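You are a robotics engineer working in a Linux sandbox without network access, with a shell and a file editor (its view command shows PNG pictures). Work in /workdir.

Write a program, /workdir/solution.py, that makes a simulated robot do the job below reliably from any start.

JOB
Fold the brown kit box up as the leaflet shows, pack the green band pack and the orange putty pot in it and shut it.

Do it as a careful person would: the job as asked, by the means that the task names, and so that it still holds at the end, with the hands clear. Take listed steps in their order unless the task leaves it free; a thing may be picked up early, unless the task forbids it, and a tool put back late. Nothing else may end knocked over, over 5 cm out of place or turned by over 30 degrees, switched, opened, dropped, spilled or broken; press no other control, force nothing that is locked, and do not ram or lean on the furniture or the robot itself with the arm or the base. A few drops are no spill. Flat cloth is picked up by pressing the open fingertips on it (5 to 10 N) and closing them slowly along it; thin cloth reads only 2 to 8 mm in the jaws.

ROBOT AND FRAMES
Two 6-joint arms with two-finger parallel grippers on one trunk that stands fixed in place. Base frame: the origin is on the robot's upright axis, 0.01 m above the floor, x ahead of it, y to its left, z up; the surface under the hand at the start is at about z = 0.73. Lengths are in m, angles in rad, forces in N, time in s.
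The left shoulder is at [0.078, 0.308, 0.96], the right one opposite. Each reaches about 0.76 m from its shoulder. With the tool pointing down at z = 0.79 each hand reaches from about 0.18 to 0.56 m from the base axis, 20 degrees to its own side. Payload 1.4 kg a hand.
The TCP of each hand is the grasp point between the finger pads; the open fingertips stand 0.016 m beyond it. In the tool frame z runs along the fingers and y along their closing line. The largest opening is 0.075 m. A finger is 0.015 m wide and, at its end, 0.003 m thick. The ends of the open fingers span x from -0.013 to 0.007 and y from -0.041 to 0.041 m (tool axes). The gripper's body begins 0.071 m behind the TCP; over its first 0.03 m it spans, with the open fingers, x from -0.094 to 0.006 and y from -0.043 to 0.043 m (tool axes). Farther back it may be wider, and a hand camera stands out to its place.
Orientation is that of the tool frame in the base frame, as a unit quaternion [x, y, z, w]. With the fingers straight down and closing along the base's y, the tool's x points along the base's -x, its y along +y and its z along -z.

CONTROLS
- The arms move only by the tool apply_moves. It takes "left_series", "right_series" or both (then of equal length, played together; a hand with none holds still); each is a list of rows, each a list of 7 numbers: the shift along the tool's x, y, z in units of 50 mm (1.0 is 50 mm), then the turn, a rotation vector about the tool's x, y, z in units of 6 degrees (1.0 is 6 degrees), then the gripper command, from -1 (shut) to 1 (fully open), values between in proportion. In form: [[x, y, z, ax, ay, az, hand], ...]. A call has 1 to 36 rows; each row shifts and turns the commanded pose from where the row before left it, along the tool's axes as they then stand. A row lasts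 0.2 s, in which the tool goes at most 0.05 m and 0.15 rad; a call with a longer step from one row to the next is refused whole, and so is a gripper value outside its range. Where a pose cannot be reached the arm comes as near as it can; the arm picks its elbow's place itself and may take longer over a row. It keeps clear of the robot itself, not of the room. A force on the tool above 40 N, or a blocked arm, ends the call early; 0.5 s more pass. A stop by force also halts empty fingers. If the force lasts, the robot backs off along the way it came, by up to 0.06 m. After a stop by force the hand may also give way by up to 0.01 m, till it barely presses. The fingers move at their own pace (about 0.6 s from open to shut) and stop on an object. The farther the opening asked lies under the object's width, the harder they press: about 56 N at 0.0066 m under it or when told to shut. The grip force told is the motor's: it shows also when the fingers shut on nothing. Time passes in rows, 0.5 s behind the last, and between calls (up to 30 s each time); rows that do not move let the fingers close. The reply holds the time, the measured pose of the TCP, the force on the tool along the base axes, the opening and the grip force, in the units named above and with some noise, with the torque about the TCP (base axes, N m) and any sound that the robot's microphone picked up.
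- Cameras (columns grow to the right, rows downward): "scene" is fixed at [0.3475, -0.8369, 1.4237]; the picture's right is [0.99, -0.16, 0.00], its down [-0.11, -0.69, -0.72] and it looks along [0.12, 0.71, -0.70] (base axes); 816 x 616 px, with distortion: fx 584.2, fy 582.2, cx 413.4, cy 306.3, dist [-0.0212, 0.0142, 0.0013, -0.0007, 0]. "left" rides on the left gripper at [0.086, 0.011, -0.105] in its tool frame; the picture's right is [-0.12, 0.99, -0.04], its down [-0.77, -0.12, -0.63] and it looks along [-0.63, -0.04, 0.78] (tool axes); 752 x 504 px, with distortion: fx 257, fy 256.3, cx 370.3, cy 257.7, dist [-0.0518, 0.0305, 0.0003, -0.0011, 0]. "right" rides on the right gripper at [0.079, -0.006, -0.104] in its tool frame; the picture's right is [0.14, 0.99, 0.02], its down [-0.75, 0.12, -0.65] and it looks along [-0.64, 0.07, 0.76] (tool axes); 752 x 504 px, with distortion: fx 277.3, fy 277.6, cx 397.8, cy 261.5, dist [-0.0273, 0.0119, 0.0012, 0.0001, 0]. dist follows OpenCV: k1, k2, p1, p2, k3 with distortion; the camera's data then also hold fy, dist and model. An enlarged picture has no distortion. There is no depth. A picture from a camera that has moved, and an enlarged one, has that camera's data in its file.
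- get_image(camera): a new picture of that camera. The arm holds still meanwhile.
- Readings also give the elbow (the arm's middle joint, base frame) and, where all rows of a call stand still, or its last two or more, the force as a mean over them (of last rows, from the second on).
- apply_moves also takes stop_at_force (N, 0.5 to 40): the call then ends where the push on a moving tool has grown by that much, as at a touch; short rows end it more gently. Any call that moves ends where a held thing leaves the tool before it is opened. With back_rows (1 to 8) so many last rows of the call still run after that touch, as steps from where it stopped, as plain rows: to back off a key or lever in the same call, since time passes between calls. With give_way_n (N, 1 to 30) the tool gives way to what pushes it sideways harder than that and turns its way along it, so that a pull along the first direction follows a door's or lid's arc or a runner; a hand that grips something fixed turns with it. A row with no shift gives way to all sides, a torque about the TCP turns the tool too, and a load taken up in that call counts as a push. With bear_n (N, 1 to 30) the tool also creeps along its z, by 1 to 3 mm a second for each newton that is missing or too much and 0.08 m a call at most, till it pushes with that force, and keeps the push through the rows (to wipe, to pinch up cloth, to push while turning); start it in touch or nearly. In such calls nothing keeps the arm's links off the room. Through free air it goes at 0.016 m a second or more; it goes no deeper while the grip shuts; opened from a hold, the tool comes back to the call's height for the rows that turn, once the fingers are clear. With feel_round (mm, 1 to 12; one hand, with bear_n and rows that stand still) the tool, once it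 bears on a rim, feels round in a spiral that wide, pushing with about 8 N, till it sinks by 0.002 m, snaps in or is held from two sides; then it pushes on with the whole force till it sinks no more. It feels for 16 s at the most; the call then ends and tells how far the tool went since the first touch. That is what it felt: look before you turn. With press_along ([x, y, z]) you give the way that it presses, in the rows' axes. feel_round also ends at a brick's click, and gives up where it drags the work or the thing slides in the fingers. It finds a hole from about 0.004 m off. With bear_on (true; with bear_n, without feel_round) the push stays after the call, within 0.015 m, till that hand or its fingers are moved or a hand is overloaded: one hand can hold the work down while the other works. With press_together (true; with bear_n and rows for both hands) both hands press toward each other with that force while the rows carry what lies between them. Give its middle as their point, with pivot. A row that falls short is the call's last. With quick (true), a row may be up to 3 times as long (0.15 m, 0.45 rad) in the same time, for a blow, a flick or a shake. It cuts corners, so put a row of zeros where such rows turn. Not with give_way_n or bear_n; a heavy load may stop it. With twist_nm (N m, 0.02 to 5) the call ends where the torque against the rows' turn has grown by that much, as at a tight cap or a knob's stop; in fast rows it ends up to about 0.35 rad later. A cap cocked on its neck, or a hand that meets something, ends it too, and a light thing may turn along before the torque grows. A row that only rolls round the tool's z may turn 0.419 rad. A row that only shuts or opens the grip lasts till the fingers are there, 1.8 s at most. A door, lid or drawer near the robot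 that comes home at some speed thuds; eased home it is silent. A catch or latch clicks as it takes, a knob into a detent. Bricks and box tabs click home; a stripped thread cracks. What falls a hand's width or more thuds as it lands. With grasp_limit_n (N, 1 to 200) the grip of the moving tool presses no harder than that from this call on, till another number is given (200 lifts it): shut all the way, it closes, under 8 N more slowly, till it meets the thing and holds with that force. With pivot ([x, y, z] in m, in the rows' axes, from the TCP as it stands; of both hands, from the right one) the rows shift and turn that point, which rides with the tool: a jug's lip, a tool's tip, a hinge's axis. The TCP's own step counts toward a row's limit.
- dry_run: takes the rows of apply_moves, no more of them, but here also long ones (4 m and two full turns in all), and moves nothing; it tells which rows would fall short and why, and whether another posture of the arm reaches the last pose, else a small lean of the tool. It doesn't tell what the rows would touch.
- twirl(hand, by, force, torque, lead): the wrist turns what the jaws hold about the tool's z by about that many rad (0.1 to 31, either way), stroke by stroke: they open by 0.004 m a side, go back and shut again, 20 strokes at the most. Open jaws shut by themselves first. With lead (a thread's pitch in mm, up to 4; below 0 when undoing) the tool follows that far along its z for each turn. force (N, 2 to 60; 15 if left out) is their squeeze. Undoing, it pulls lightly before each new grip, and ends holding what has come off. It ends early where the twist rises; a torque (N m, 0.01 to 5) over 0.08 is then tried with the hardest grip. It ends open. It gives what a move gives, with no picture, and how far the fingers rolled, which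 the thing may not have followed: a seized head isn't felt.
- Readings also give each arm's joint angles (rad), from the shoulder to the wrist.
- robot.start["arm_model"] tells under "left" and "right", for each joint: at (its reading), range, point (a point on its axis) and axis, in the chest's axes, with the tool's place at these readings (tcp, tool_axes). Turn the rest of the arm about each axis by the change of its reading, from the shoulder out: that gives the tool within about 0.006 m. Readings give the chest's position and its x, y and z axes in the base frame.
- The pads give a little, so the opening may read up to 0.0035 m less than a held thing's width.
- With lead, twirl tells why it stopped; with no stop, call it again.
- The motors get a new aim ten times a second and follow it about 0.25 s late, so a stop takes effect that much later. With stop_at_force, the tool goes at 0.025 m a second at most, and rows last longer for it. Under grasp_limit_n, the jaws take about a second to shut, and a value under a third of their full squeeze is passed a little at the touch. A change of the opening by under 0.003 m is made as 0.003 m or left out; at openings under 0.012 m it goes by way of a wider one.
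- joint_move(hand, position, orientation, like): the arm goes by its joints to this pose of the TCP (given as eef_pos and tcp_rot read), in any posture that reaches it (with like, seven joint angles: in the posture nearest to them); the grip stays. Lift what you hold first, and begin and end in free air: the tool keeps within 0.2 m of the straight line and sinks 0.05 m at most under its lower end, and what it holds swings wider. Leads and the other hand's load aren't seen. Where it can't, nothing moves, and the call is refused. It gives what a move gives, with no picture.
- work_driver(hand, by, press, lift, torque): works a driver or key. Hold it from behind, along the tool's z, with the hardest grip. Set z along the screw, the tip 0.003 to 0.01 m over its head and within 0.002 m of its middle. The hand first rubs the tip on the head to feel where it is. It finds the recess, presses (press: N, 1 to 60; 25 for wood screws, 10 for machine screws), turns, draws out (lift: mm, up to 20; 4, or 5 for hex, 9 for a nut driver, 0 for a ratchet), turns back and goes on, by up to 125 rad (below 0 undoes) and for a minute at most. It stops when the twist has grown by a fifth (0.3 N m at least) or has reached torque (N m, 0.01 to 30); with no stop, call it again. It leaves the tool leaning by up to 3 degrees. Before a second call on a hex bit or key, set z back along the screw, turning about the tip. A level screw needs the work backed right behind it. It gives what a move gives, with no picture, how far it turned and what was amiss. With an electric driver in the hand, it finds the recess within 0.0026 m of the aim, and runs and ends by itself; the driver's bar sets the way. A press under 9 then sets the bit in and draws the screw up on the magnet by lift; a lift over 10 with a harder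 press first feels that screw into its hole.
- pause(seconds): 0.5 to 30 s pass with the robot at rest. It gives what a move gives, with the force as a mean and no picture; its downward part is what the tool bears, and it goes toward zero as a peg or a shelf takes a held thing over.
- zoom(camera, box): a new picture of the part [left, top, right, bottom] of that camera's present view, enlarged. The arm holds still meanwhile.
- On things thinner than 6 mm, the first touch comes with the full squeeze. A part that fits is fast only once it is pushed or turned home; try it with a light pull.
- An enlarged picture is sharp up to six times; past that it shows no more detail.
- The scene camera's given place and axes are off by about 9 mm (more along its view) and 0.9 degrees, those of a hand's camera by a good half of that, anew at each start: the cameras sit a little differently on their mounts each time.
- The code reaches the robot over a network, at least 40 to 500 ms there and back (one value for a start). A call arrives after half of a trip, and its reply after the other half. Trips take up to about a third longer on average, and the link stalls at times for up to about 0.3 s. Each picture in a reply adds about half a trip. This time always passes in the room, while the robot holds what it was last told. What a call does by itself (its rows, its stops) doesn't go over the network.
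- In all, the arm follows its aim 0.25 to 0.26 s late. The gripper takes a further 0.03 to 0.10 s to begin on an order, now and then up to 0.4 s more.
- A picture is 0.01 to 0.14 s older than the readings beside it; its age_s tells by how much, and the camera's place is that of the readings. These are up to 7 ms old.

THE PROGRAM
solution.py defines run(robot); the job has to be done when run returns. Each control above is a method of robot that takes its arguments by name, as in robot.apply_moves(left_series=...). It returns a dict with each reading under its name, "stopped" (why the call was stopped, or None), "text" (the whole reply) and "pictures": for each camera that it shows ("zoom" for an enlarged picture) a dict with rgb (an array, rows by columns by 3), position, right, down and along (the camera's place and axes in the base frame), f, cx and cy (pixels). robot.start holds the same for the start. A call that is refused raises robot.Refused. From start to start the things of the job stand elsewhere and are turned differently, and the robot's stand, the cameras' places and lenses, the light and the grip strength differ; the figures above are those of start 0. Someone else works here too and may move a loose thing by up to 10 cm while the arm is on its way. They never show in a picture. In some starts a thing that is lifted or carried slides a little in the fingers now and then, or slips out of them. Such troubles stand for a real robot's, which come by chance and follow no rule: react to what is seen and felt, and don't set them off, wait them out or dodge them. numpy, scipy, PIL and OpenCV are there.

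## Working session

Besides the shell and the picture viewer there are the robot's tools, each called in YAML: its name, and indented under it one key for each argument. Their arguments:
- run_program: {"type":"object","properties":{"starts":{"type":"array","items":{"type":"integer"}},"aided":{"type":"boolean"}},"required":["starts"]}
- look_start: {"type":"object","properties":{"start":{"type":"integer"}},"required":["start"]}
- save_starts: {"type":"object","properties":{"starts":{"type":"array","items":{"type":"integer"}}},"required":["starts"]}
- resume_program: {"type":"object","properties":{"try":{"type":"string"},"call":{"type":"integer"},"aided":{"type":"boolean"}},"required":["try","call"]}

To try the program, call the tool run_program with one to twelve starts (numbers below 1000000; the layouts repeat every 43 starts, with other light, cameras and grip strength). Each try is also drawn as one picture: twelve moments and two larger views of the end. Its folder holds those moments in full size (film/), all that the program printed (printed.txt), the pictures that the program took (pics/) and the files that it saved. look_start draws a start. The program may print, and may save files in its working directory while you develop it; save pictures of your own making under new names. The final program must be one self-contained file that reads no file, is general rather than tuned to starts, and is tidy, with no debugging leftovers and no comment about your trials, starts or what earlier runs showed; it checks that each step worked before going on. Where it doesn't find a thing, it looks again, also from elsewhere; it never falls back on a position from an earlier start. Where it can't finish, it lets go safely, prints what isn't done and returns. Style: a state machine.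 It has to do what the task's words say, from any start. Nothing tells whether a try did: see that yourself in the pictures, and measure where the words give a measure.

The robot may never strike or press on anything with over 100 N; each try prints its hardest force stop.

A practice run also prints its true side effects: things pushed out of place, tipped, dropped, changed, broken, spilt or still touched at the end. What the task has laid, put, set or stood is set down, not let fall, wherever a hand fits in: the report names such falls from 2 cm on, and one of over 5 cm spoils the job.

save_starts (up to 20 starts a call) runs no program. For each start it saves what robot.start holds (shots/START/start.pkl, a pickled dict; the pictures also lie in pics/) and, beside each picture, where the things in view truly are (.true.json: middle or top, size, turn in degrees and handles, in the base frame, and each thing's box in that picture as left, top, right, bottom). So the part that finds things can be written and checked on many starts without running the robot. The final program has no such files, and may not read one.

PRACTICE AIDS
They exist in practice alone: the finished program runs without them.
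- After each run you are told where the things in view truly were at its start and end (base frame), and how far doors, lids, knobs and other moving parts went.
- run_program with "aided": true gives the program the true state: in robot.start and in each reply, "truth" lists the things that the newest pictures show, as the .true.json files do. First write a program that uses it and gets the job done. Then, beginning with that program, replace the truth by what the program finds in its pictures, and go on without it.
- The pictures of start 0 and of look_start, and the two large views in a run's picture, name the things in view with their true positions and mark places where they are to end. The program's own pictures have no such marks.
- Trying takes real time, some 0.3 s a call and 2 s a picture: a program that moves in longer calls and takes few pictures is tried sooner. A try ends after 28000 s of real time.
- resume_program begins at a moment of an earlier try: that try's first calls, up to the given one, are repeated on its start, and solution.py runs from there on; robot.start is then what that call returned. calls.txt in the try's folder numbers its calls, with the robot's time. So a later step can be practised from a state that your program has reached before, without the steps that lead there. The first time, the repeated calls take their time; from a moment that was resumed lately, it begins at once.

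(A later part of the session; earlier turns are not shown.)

```bash
cd /workdir && ls && wc -l src/*.py exp/*.py && cat mk L ed.py
```

```text
L
__pycache__
dev.py
ed.py
exp
fake.py
last
mk
montage.py
old
pics
runs
shots
solution.py
src
start0
tmp
   210 src/a_geom.py
    72 src/b_box.py
   231 src/c_belief.py
   185 src/d_fit.py
   195 src/e_room.py
   176 src/f_rig.py
   274 src/g_strokes.py
   294 src/h_skills.py
    26 exp/e1.py
     6 exp/e10.py
    18 exp/e11.py
    37 exp/e12.py
     9 exp/e13.py
    17 exp/e14.py
    17 exp/e15.py
    13 exp/e16.py
    18 exp/e17.py
    32 exp/e2.py
    27 exp/e3.py
    19 exp/e4.py
    20 exp/e5.py
    21 exp/e6.py
    10 exp/e7.py
    20 exp/e8.py
    13 exp/e9.py
     2 exp/fakehooks.py
    86 exp/harness.py
    21 exp/p0.py
    52 exp/rig0.py
  2121 total
#!/bin/bash
cd /workdir; cat src/[a-z]_*.py exp/harness.py $1 > solution.py; echo "CK='$2'" >> solution.py; python3 -m py_compile solution.py
#!/usr/bin/env python3
"""compact log: ./L [rundir-prefix] [from-call] [to-call]"""
import sys,glob,re
a=sys.argv[1:]
d=sorted(glob.glob('/workdir/runs/'+(a[0] if a and a[0]!='.' else '')+'*'))[-1]
lo=int(a[1]) if len(a)>1 else 0;hi=int(a[2]) if len(a)>2 else 1e9
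out=[];n=0
for l in open(d+'/log.txt').read().split('\n'):
    m=re.match(r'#(\d+) (.*)',l)
    if m: n=int(m[1])
    if not lo<=n<=hi or 'Peer' in l or re.search(r' felt -?[01]\.',l) or re.match(r'\s*[~^]+$',l) or l.startswith('    '): continue
    l=re.sub(r'\s+',' ',l).replace('[ ','[').replace(' ]',']').replace('. ',' ').replace('.]',']')
    if m and re.match(r't[\d.]+ ?(\w+=|$)',m[2]) and out: out[-1]+=' '+' '.join(m[2].split()[1:])
    elif m and m[2].startswith('drive') and out and ' drive' in out[-1]: out[-1]+=' |'+m[2][5:]
    elif l.startswith(' File'): out[-1]+=' >'+l.split(' in ')[-1]+':'+l.split('line ')[1].split(',')[0]
    else: out.append(l[:260])
print(d);print('\n'.join(out))
def sub(f,a,b,n=1):
    p='/workdir/'+(f if '/' in f else __import__('glob').glob(f'/workdir/src/{f}_*.py')[0][9:]);s=open(p).read()
    assert s.count(a)>=1 and (n==0 or s.count(a)==n),(f,s.count(a),a[:60]);open(p,'w').write(s.replace(a,b))
def span(f,a,z,b):
    """replace from the start of a up to (not including) z"""
    p='/workdir/'+(f if '/' in f else __import__('glob').glob(f'/workdir/src/{f}_*.py')[0][9:]);s=open(p).read()
    assert s.count(a)==1,(f,s.count(a),a[:60]);i=s.index(a);j=s.index(z,i+1) if z else len(s);open(p,'w').write(s[:i]+b+s[j:])
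```

```bash
cd /workdir && cat src/a_geom.py src/b_box.py src/c_belief.py
```

```text
import functools
import itertools
import math

import cv2
import numpy as np
from scipy.spatial.transform import Rotation

# ----------------------------------------------------------------------------
# Geometry
# ----------------------------------------------------------------------------

MM = 0.001
X, Y, Z = np.eye(3)
IDENTITY = np.eye(4)


def frame(rot=None, pos=(0, 0, 0)):
    out = IDENTITY.copy()
    if rot is not None:
        out[:3, :3] = rot
    out[:3, 3] = pos
    return out


def rodrigues(vec):
    return cv2.Rodrigues(np.asarray(vec, float))[0]


def rotvec(rot):
    return Rotation.from_matrix(rot).as_rotvec()


def spin(axis, degrees):
    return rodrigues(np.asarray(axis, float) * np.radians(degrees))


def cross(a, b):
    return a[..., [1, 2, 0]] * b[..., [2, 0, 1]] - a[..., [2, 0, 1]] * b[..., [1, 2, 0]]


def pivot(point, axis):
    """The constant, cosine and sine terms of a turn about an axis through a point."""
    full, quarter, half = (frame(rot, point - rot @ point) for rot in (spin(axis, a) for a in (0, 90, 180)))
    return np.stack([full + half, full - half, 2 * quarter - full - half], -1) / 2


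def turned(terms, radians):
    return terms @ (1.0, math.cos(radians), math.sin(radians))


def inverse(pose):
    return frame(pose[:3, :3].T, -pose[:3, :3].T @ pose[:3, 3])


def apply(pose, points):
    return np.asarray(points, float) @ pose[:3, :3].T + pose[:3, 3]


def unit(vec):
    return vec / (np.linalg.norm(vec, axis=-1, keepdims=True) + 1e-12)


def heading(degrees):
    return np.array([np.cos(np.radians(degrees)), np.sin(np.radians(degrees)), 0.0])


def shifted(pose, way):
    return frame(pose[:3, :3], pose[:3, 3] + way)


def blend(a, b, share):
    rot = a[:3, :3] @ rodrigues(rotvec(a[:3, :3].T @ b[:3, :3]) * share)
    return frame(rot, a[:3, 3] + (b[:3, 3] - a[:3, 3]) * share)


# ----------------------------------------------------------------------------
# The arms
# ----------------------------------------------------------------------------

HANDS = ("left", "right")
DOWN = np.diag([-1.0, 1.0, -1.0])
TIP = np.array([0.001, 0.0, 0.016])
SHOULDER = {"left": np.array([0.06, 0.3, 0.96]), "right": np.array([0.06, -0.3, 0.96])}
JOINT_POINTS = np.array([[0, 0, 0], [0.02, 0, 0], [0.02, 0, 0.264], [0.265, 0, 0.324],
                         [0.339, 0, 0.324], [0.339, 0, 0.324]])
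JOINT_AXES = np.array([Z, Y, Y, Y, Z, X])
JOINT_PIVOTS = [pivot(*joint) for joint in zip(JOINT_POINTS, JOINT_AXES)]
JOINT_LOW = np.array([-2.58, -1.536, -1.0, -1.536, -1.536, -2.059])
JOINT_HIGH = np.array([2.58, 2.059, 1.483, 1.536, 1.536, 2.059])
JOINT_USUAL = np.array([0, 0.5, 0.2, 0.7, 0, 0])
TOOL_AT_ZERO = frame(np.array([-Z, Y, X]).T, (0.5053, 0, 0.28))
WRIST = np.array([-0.044, 0, -0.1663])


def attitude(yaw, lean_to=0.0, lean=0.0):
    """Fingers down and turned by yaw, then the hand leant towards the heading lean_to."""
    return spin(heading(lean_to + 90), lean) @ spin(Z, yaw) @ DOWN


def tip_pose(point, rot, tip=TIP):
    return frame(rot, np.asarray(point, float) - rot @ tip)


def lowest_tip(rot, y=0.0):
    """The point across a fingertip's flat end that meets the table first."""
    return np.array([0.0015 - 0.0055 * np.clip(rot[2, 0] * 20, -1, 1), y, TIP[2]])


def link_frames(hand, joints):
    out, pose = [], frame(None, SHOULDER[hand])
    for terms, angle in zip(JOINT_PIVOTS, joints):
        pose = pose @ turned(terms, angle)
        out.append(pose)
    return np.array(out)


def joint_lines(links):
    """A point on each joint's axis, and its direction."""
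    points, axes = (np.einsum("nij,nj->ni", links[:, :3, :3], v) for v in (JOINT_POINTS, JOINT_AXES))
    return points + links[:, :3, 3], axes


def forward(hand, joints):
    return link_frames(hand, joints)[-1] @ TOOL_AT_ZERO


def solve_joints(hand, pose):
    """The joint angles for a tool pose, and their margin to the limits (below 0: out of reach)."""
    wrist = apply(pose, WRIST) - SHOULDER[hand]
    yaw = np.arctan2(wrist[1], wrist[0])
    rot = rodrigues(-yaw * Z) @ pose[:3, :3] @ TOOL_AT_ZERO[:3, :3].T
    pitch = np.arctan2(-rot[2, 0], rot[0, 0])
    swing = np.arcsin(np.clip(rot[1, 0], -1, 1))
    roll = np.arctan2(-rot[1, 2], rot[1, 1])
    out = np.hypot(*wrist[:2]) - 0.02 - 0.074 * np.cos(pitch)
    up = wrist[2] + 0.074 * np.sin(pitch)
    upper, fore, span = 0.264, np.hypot(0.245, 0.06), np.hypot(out, up)
    cosine = (span ** 2 - upper ** 2 - fore ** 2) / (2 * upper * fore)
    bend = np.arccos(np.clip(cosine, -1, 1))
    shoulder = np.arctan2(out, up) - np.arctan2(fore * np.sin(bend), upper + fore * np.cos(bend))
    elbow = bend - np.arctan2(0.245, 0.06)
    joints = np.array([yaw, shoulder, elbow, pitch - shoulder - elbow, swing, roll])
    margin = min((joints - JOINT_LOW).min(), (JOINT_HIGH - joints).min(),
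                 (upper + fore - 0.004 - span) * 10)
    return joints, margin


def within_reach(hand, pose):
    joints, margin = solve_joints(hand, pose)
    return pose if margin > 0.02 else forward(hand, np.clip(joints, JOINT_LOW + 0.02, JOINT_HIGH - 0.02))


def block(xs, ys, zs):
    return np.array([(x, y, z) for x in xs for y in ys for z in zs], float)


@functools.lru_cache(200)
def hand_parts(gap):
    """Convex pieces of a hand in its tool frame: the fingers from their tips, body and camera."""
    levels = [(16, -4, 3), (-9, -27, 7.5), (-33, -50, 17), (-54, -92, 22), (-63, -92, 22)]
    parts = [np.vstack([block((back, 7), (0, sign * thick), (z,)) * MM + sign * gap / 2 * Y
                        for z, back, thick in pair])
             for pair in zip(levels, levels[1:]) for sign in (-1, 1)]
    parts.append(block((-94, 7), (-45, 45), (-63, -88)) * MM)
    for first in (0, 45):
        parts.append(np.array([heading(a) * 30 + (-44, 0, z)
                               for a in range(first, 360, 90) for z in (-88, -195)]) * MM)
    parts.append(block((-20, 80), (-12, 12), (-112, -126)) * MM)
    parts.append(np.array([(x, y, z) for y in (-22, 22) for x, z in
                           ((70, -116), (91, -95), (112, -116), (91, -137))]) * MM)
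    return np.array(parts)


LINK_PARTS = [(1, block((-15, 55), (-35, 35), (20, 300)) * MM),
              (2, block((-15, 90), (-45, 45), (230, 355)) * MM),
              (2, block((60, 295), (-30, 30), (295, 353)) * MM),
              (3, block((237, 345), (-35, 35), (296, 375)) * MM),
              (3, block((309, 369), (-30, 30), (355, 415)) * MM)]
LINK_MASSES = [(1, 1.5, (0.02, 0, 0.13)), (2, 1.0, (0.14, 0, 0.32)), (3, 0.47, (0.32, 0, 0.38)),
               (4, 0.4, (0.34, 0, 0.33)), (5, 0.6, (0.42, 0, 0.32))]


def arm_parts(hand, pose, gap, joints=None):
    links = link_frames(hand, solve_joints(hand, pose)[0] if joints is None else joints)
    return np.concatenate([apply(pose, hand_parts(gap)), [apply(links[i], p) for i, p in LINK_PARTS]])


def weight_torques(hand, joints):
    links = link_frames(hand, joints)
    points, axes = joint_lines(links)
    torques = np.zeros(6)
    for index, mass, centre in LINK_MASSES:
        lever = apply(links[index], centre) - points
        moment = 9.8 * mass * (lever[:, 0] * axes[:, 1] - lever[:, 1] * axes[:, 0])
        torques[:index + 1] += moment[:index + 1]
    return torques


PLATFORM = ((-0.1, 0.185), (-0.46, 0.46), (0.845, 0.895))
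JOINT_STIFFNESS = np.array([290.0, 290, 270, 9.2, 9.2, 9.2])


def pressing(hand, pose, force, point=TIP):
    """The command under which the soft arm, held at this pose, pushes with this force."""
    joints = solve_joints(hand, pose)[0]
    links = link_frames(hand, joints)
    points, axes = joint_lines(links)
    torques = cross(axes, apply(pose, point) - points) @ force
    return forward(hand, joints + torques / JOINT_STIFFNESS) @ inverse(links[-1] @ TOOL_AT_ZERO) @ pose


# ----------------------------------------------------------------------------
# The box: origin in the middle of its floor, y to the front wall, x to the far side
# ----------------------------------------------------------------------------

HALF_CARD = 1.5 * MM


class Panel:
    """A stiff panel of the blank: its hinge and its outline, in mm, as the blank lies flat."""

    def __init__(self, parent, hinge, outward, outline):
        self.parent = parent
        self.outward = np.asarray(outward, float)
        self.hinge = self.outward * hinge * MM
        self.axis = np.cross(self.outward, Z)
        points = np.array([(x, y, 0.0) for x, y in outline]) * MM
        area = np.cross(points, np.roll(points, -1, 0))[:, 2].sum()
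        self.outline = points if area > 0 else points[::-1]
        self.length = ((points - self.hinge) @ self.outward).max()
        self.slab = block(*zip(points.min(0) - HALF_CARD * Z, points.max(0) + HALF_CARD * Z))
        self.hinge = self.hinge + self.axis * (self.slab.mean(0) @ self.axis)
        self.pivot = pivot(self.hinge, self.axis)

    def spot(self, out, along=0.0, up=0.0):
        """The point so far out from the hinge's middle, along the hinge and above the card's middle."""
        return self.hinge + out * self.outward + along * self.axis + up * Z


def make_panels():
    def mirrored(half):
        return half + [(-x, y) for x, y in half[::-1]]

    def flipped(points, sx, sy=1):
        return [(sx * x, sy * y) for x, y in points]

    side = [(91.5, -78), (143.2, -78), (143.2, 78), (91.5, 78)]
    ear = [(94.6, 78), (141.5, 78), (141.5, 117), (131.4, 137), (94.6, 137)]
    wing = [(87.2, -140.7), (93.3, -140.9), (103.5, -147.5), (116, -161), (124.6, -174.7),
            (132.5, -190), (132.5, -263.5), (87.2, -281.5)]
    panels = {
        "floor": Panel(None, 0, Y, mirrored([(91.5, -81.5), (91.5, 81.5)])),
        "front": Panel("floor", 81.5, Y, mirrored([(91.3, 81.5), (91.3, 134.5)])),
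        "rim": Panel("front", 134.5, Y, mirrored([(87.6, 134.5), (87.6, 141.4)])),
        "inner": Panel("rim", 141.4, Y, mirrored([(87.6, 141.4), (84.5, 189.8)])),
        "back": Panel("floor", 81.5, -Y, mirrored([(91.3, -81.5), (91.3, -134.6)])),
        "lid": Panel("back", 134.6, -Y, mirrored([(87.2, -134.6), (87.2, -287.3)])),
        "flap": Panel("lid", 287.3, -Y, mirrored([(83.3, -287.3), (71.3, -333)])),
    }
    for name, sx in (("near", -1), ("far", 1)):
        panels[name] = Panel("floor", 91.5, sx * X, flipped(side, sx))
        panels[name + " front ear"] = Panel(name, 78, Y, flipped(ear, sx))
        panels[name + " back ear"] = Panel(name, 78, -Y, flipped(ear, sx, -1))
        panels[name + " wing"] = Panel("lid", 87.2, sx * X, flipped(wing, sx))
    return panels


PANELS = make_panels()
HINGES = [name for name in PANELS if name != "floor"]


def panel_frame(name, angles):
    """The move from a panel's place in the flat blank to its folded place."""
    if name == "floor":
        return IDENTITY
    panel = PANELS[name]
    return panel_frame(panel.parent, angles) @ turned(panel.pivot, math.radians(angles.get(name, 0.0)))


def panel_frames(angles):
    return {name: panel_frame(name, angles) for name in PANELS}


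# ----------------------------------------------------------------------------
# What the robot believes: errors of arms and cameras, the box's place and its folds
# ----------------------------------------------------------------------------

def twist(values):
    return frame(rodrigues(values[3:]), values[:3])


def twist_columns(rot, point):
    """Base-frame twists of unit shifts along, and turns about, the axes rot through point."""
    out = np.zeros((6, 6))
    out[:3, :3] = out[3:, 3:] = rot
    out[:3, 3:] = np.cross(point, rot.T).T
    return out


class Belief:
    """One Gaussian over all that is not read exactly."""

    def __init__(self, start):
        links = np.tile([0.001] * 3 + [0.005] * 3, (6, 1))
        links[:, 3:] += JOINT_AXES * np.array([0.012, 0.035, 0.04, 0.04, 0.02, 0.05])[:, None]
        links[0, :3] = 0.002
        spreads = {"box": [0.1, 0.1, 0.015, 0.001, 0.001, 1.0],
                   "angles": [0.3] * len(HINGES),
                   "scene": [0.006, 0.006, 0.015, 0.012, 0.012, 0.012]}
        self.mount = {}
        for hand in HANDS:
            spreads[hand + " links"] = links.ravel()
            spreads[hand + " sag"] = [1e-5, 0.002, 0.004, 0.008, 0.008, 1e-5]
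            spreads[hand + " gain"] = [0.008, 0.012, 0.015, 0.012, 0.012, 0.008]
            spreads[hand] = [0.004, 0.004, 0.009, 0.008, 0.008, 0.008]
            model = start["arm_model"][hand]
            tool = frame(nearest_rotation(model["tool_axes"]), start[hand + "_eef_pos"])
            self.mount[hand] = inverse(tool) @ View(hand, start["pictures"][hand]).read
        self.part, at = {}, 0
        for name, values in spreads.items():
            self.part[name] = np.arange(at, at + len(values))
            at += len(values)
        self.mean = np.zeros(at)
        self.cov = np.diag(np.concatenate(list(spreads.values())) ** 2)

    def values(self, name):
        return self.mean[self.part[name]]

    @property
    def box(self):
        x, y, z, roll, pitch, yaw = self.values("box")
        return frame(rodrigues([roll, pitch, 0]) @ rodrigues(yaw * Z), (x, y, z))

    @property
    def yaw(self):
        return np.degrees(self.values("box")[5])

    @property
    def angles(self):
        return dict(zip(HINGES, self.values("angles")))

    def index(self, hinge):
        return self.part["angles"][HINGES.index(hinge)]

    def doubt(self, hinge):
        return np.sqrt(self.cov[self.index(hinge), self.index(hinge)])

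    def forget(self, index, value, spread):
        self.mean[index] = value
        self.cov[index, :] = self.cov[:, index] = 0
        self.cov[index, index] = spread ** 2

    def expect(self, hinge, degrees, spread):
        self.forget(self.index(hinge), degrees, spread)

    def expect_box(self, x, y, yaw, spread, turn):
        self.forget(0, x, spread)
        self.forget(1, y, spread)
        self.forget(5, np.radians(yaw), np.radians(turn))

    def loosen_box(self, spread, turn):
        self.expect_box(*self.box[:2, 3], self.yaw, spread, turn)

    def links(self, hand, read):
        """The true link frames when the tool is read at this pose."""
        joints = solve_joints(hand, read)[0]
        joints = (joints + self.values(hand + " sag") * weight_torques(hand, joints)
                  + self.values(hand + " gain") * (joints - JOINT_USUAL))
        errors = self.values(hand + " links").reshape(6, 6)
        out, pose = [], frame(None, SHOULDER[hand])
        for point, axis, angle, error in zip(JOINT_POINTS, JOINT_AXES, joints, errors):
            rot = rodrigues(error[3:]) @ rodrigues(axis * angle)
            pose = pose @ frame(rot, point + error[:3] - rot @ point)
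            out.append(pose)
        return out

    def true_pose(self, hand, read):
        solved = forward(hand, solve_joints(hand, read)[0])
        return self.links(hand, read)[-1] @ TOOL_AT_ZERO @ inverse(solved) @ read

    def read_pose(self, hand, true):
        """The reading at which the tool truly has this pose."""
        read = true
        for _ in range(3):
            read = read @ inverse(self.true_pose(hand, read)) @ true
        return read

    def tool_slopes(self, hand, read):
        """The tool's base-frame twist per unit of each unknown."""
        slopes = np.zeros((6, len(self.mean)))
        columns = [twist_columns(link[:3, :3], apply(link, point))
                   for link, point in zip(self.links(hand, read), JOINT_POINTS)]
        slopes[:, self.part[hand + " links"]] = np.hstack(columns)
        about_axes = np.array([c[:, 3:] @ a for c, a in zip(columns, JOINT_AXES)]).T
        joints = solve_joints(hand, read)[0]
        slopes[:, self.part[hand + " sag"]] = about_axes * weight_torques(hand, joints)
        slopes[:, self.part[hand + " gain"]] = about_axes * (joints - JOINT_USUAL)
        return slopes

    def camera(self, view):
        """A view's true camera pose, and its base-frame twist per unit of each unknown."""
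        if view.name == "scene":
            pose, slopes = view.read, np.zeros((6, len(self.mean)))
        else:
            read = view.read @ inverse(self.mount[view.name])
            pose = self.true_pose(view.name, read) @ self.mount[view.name]
            slopes = self.tool_slopes(view.name, read)
        pose = pose @ twist(self.values(view.name))
        slopes[:, self.part[view.name]] = twist_columns(pose[:3, :3], pose[:3, 3])
        return pose, slopes

    def measure(self, slopes, misses, noise):
        slopes = np.atleast_2d(slopes)
        spread = slopes @ self.cov @ slopes.T + np.eye(len(slopes)) * noise ** 2
        gain = self.cov @ slopes.T @ np.linalg.inv(spread)
        self.mean = self.mean + gain @ np.atleast_1d(misses)
        self.cov = self.cov - gain @ spread @ gain.T


# ----------------------------------------------------------------------------
# Pictures
# ----------------------------------------------------------------------------

def nearest_rotation(axes):
    left, _, right = np.linalg.svd(np.array(axes, float).T)
    return left @ right


class View:
    """A picture with its camera's data."""

    def __init__(self, name, picture):
        self.name = name
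        self.rgb = np.asarray(picture["rgb"])
        self.size = np.array(self.rgb.shape[1::-1])
        self.read = frame(nearest_rotation([picture[k] for k in ("right", "down", "along")]),
                          picture["position"])
        self.focal = np.array([picture["f"], picture.get("fy", picture["f"])])
        self.centre = np.array([picture["cx"], picture["cy"]])
        self.dist = np.array(picture.get("dist", np.zeros(5)), float)
        self.smooth = cv2.GaussianBlur(self.rgb.astype(np.float32), (0, 0), 0.8) + 8
        self.hidden = np.zeros(self.rgb.shape[:2], np.uint8)

    def pixels(self, points):
        """Pixels of points given in the camera's frame."""
        xy = np.clip(points[..., :2] / np.maximum(points[..., 2:], 1e-3), -50, 50)
        x, y = xy[..., 0], xy[..., 1]
        r2 = np.minimum(x * x + y * y, 4.0)
        k1, k2, p1, p2, k3 = self.dist
        gain = 1 + r2 * (k1 + r2 * (k2 + r2 * k3))
        bent = np.stack([x * gain + 2 * p1 * x * y + p2 * (r2 + 2 * x * x),
                         y * gain + p1 * (r2 + 2 * y * y) + 2 * p2 * x * y], -1)
        return bent * self.focal + self.centre

    def inside(self, pixels, border=3):
        return ((pixels > border) & (pixels < self.size - 1 - border)).all(-1)

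    def hide(self, parts):
        """Marks the pixels covered by convex parts, given in the camera's frame."""
        for part in parts:
            shares = np.linspace(0, 1, 5)[:, None, None, None]
            points = (part[:, None] * shares + part[None] * (1 - shares)).reshape(-1, 3)
            points = points[points[:, 2] > 0.02]
            if len(points) > 3:
                hull = cv2.convexHull(self.pixels(points).astype(np.int32))
                cv2.fillConvexPoly(self.hidden, hull, 1)
        self.hidden = cv2.dilate(self.hidden, np.ones((9, 9), np.uint8))


def sample(image, pixels):
    flat = np.clip(pixels.reshape(-1, pixels.shape[-2], 2), -9, 9999).astype(np.float32)
    values = cv2.remap(image, flat, None, cv2.INTER_LINEAR, borderMode=cv2.BORDER_REPLICATE)
    return values.reshape(pixels.shape[:-1] + image.shape[2:])


def find_fingertips(belief, hand, views):
    """Corrects a hand camera's mount by where it sees its own open fingertips."""
    view = views[0]
    grey = np.median([v.smooth[..., :2].mean(2) / np.percentile(v.smooth[..., :2], 70)
                      for v in views], 0).astype(np.float32)
    corners = np.array([[6.3, -39, 15.4], [6.3, 39, 15.4]]) * MM

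    def project(points, change=np.zeros(6)):
        mount = belief.mount[hand] @ twist(belief.values(hand) + change)
        return view.pixels(apply(inverse(mount), points))

    found = []
    for corner in corners:
        at = project(corner)
        up = unit(at - project(corner - 0.01 * Z + np.sign(corner[1]) * 0.001 * Y))
        across = np.array([-up[1], up[0]])
        steps = np.arange(-45, 45, 0.25)
        patch = sample(grey, at - steps[:, None, None] * up + steps[None, :, None] * across)
        limit = (np.percentile(patch[-100:], 8) + np.percentile(patch[:100], 30)) / 2
        labels = cv2.connectedComponents((patch < limit).astype(np.uint8))[1]
        counts = np.bincount(labels[-20:].ravel())[1:]
        if not counts.any():
            return False
        rows, columns = np.nonzero(labels == 1 + counts.argmax())
        top = rows.min()
        if top == 0:
            return False
        found.append(at - steps[top] * up + steps[columns[rows < top + 8]].mean() * across)
    prior = belief.mean.copy(), belief.cov.copy()
    for _ in range(3):
        slopes = np.zeros((4, len(belief.mean)))
        slopes[:, belief.part[hand]] = np.array(
            [(project(corners, d * 1e-5) - project(corners)).ravel() * 1e5 for d in np.eye(6)]).T
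        misses = (np.array(found) - project(corners)).ravel() + slopes @ (belief.mean - prior[0])
        belief.mean, belief.cov = prior
        belief.measure(slopes, misses, 0.5)
    return True
```

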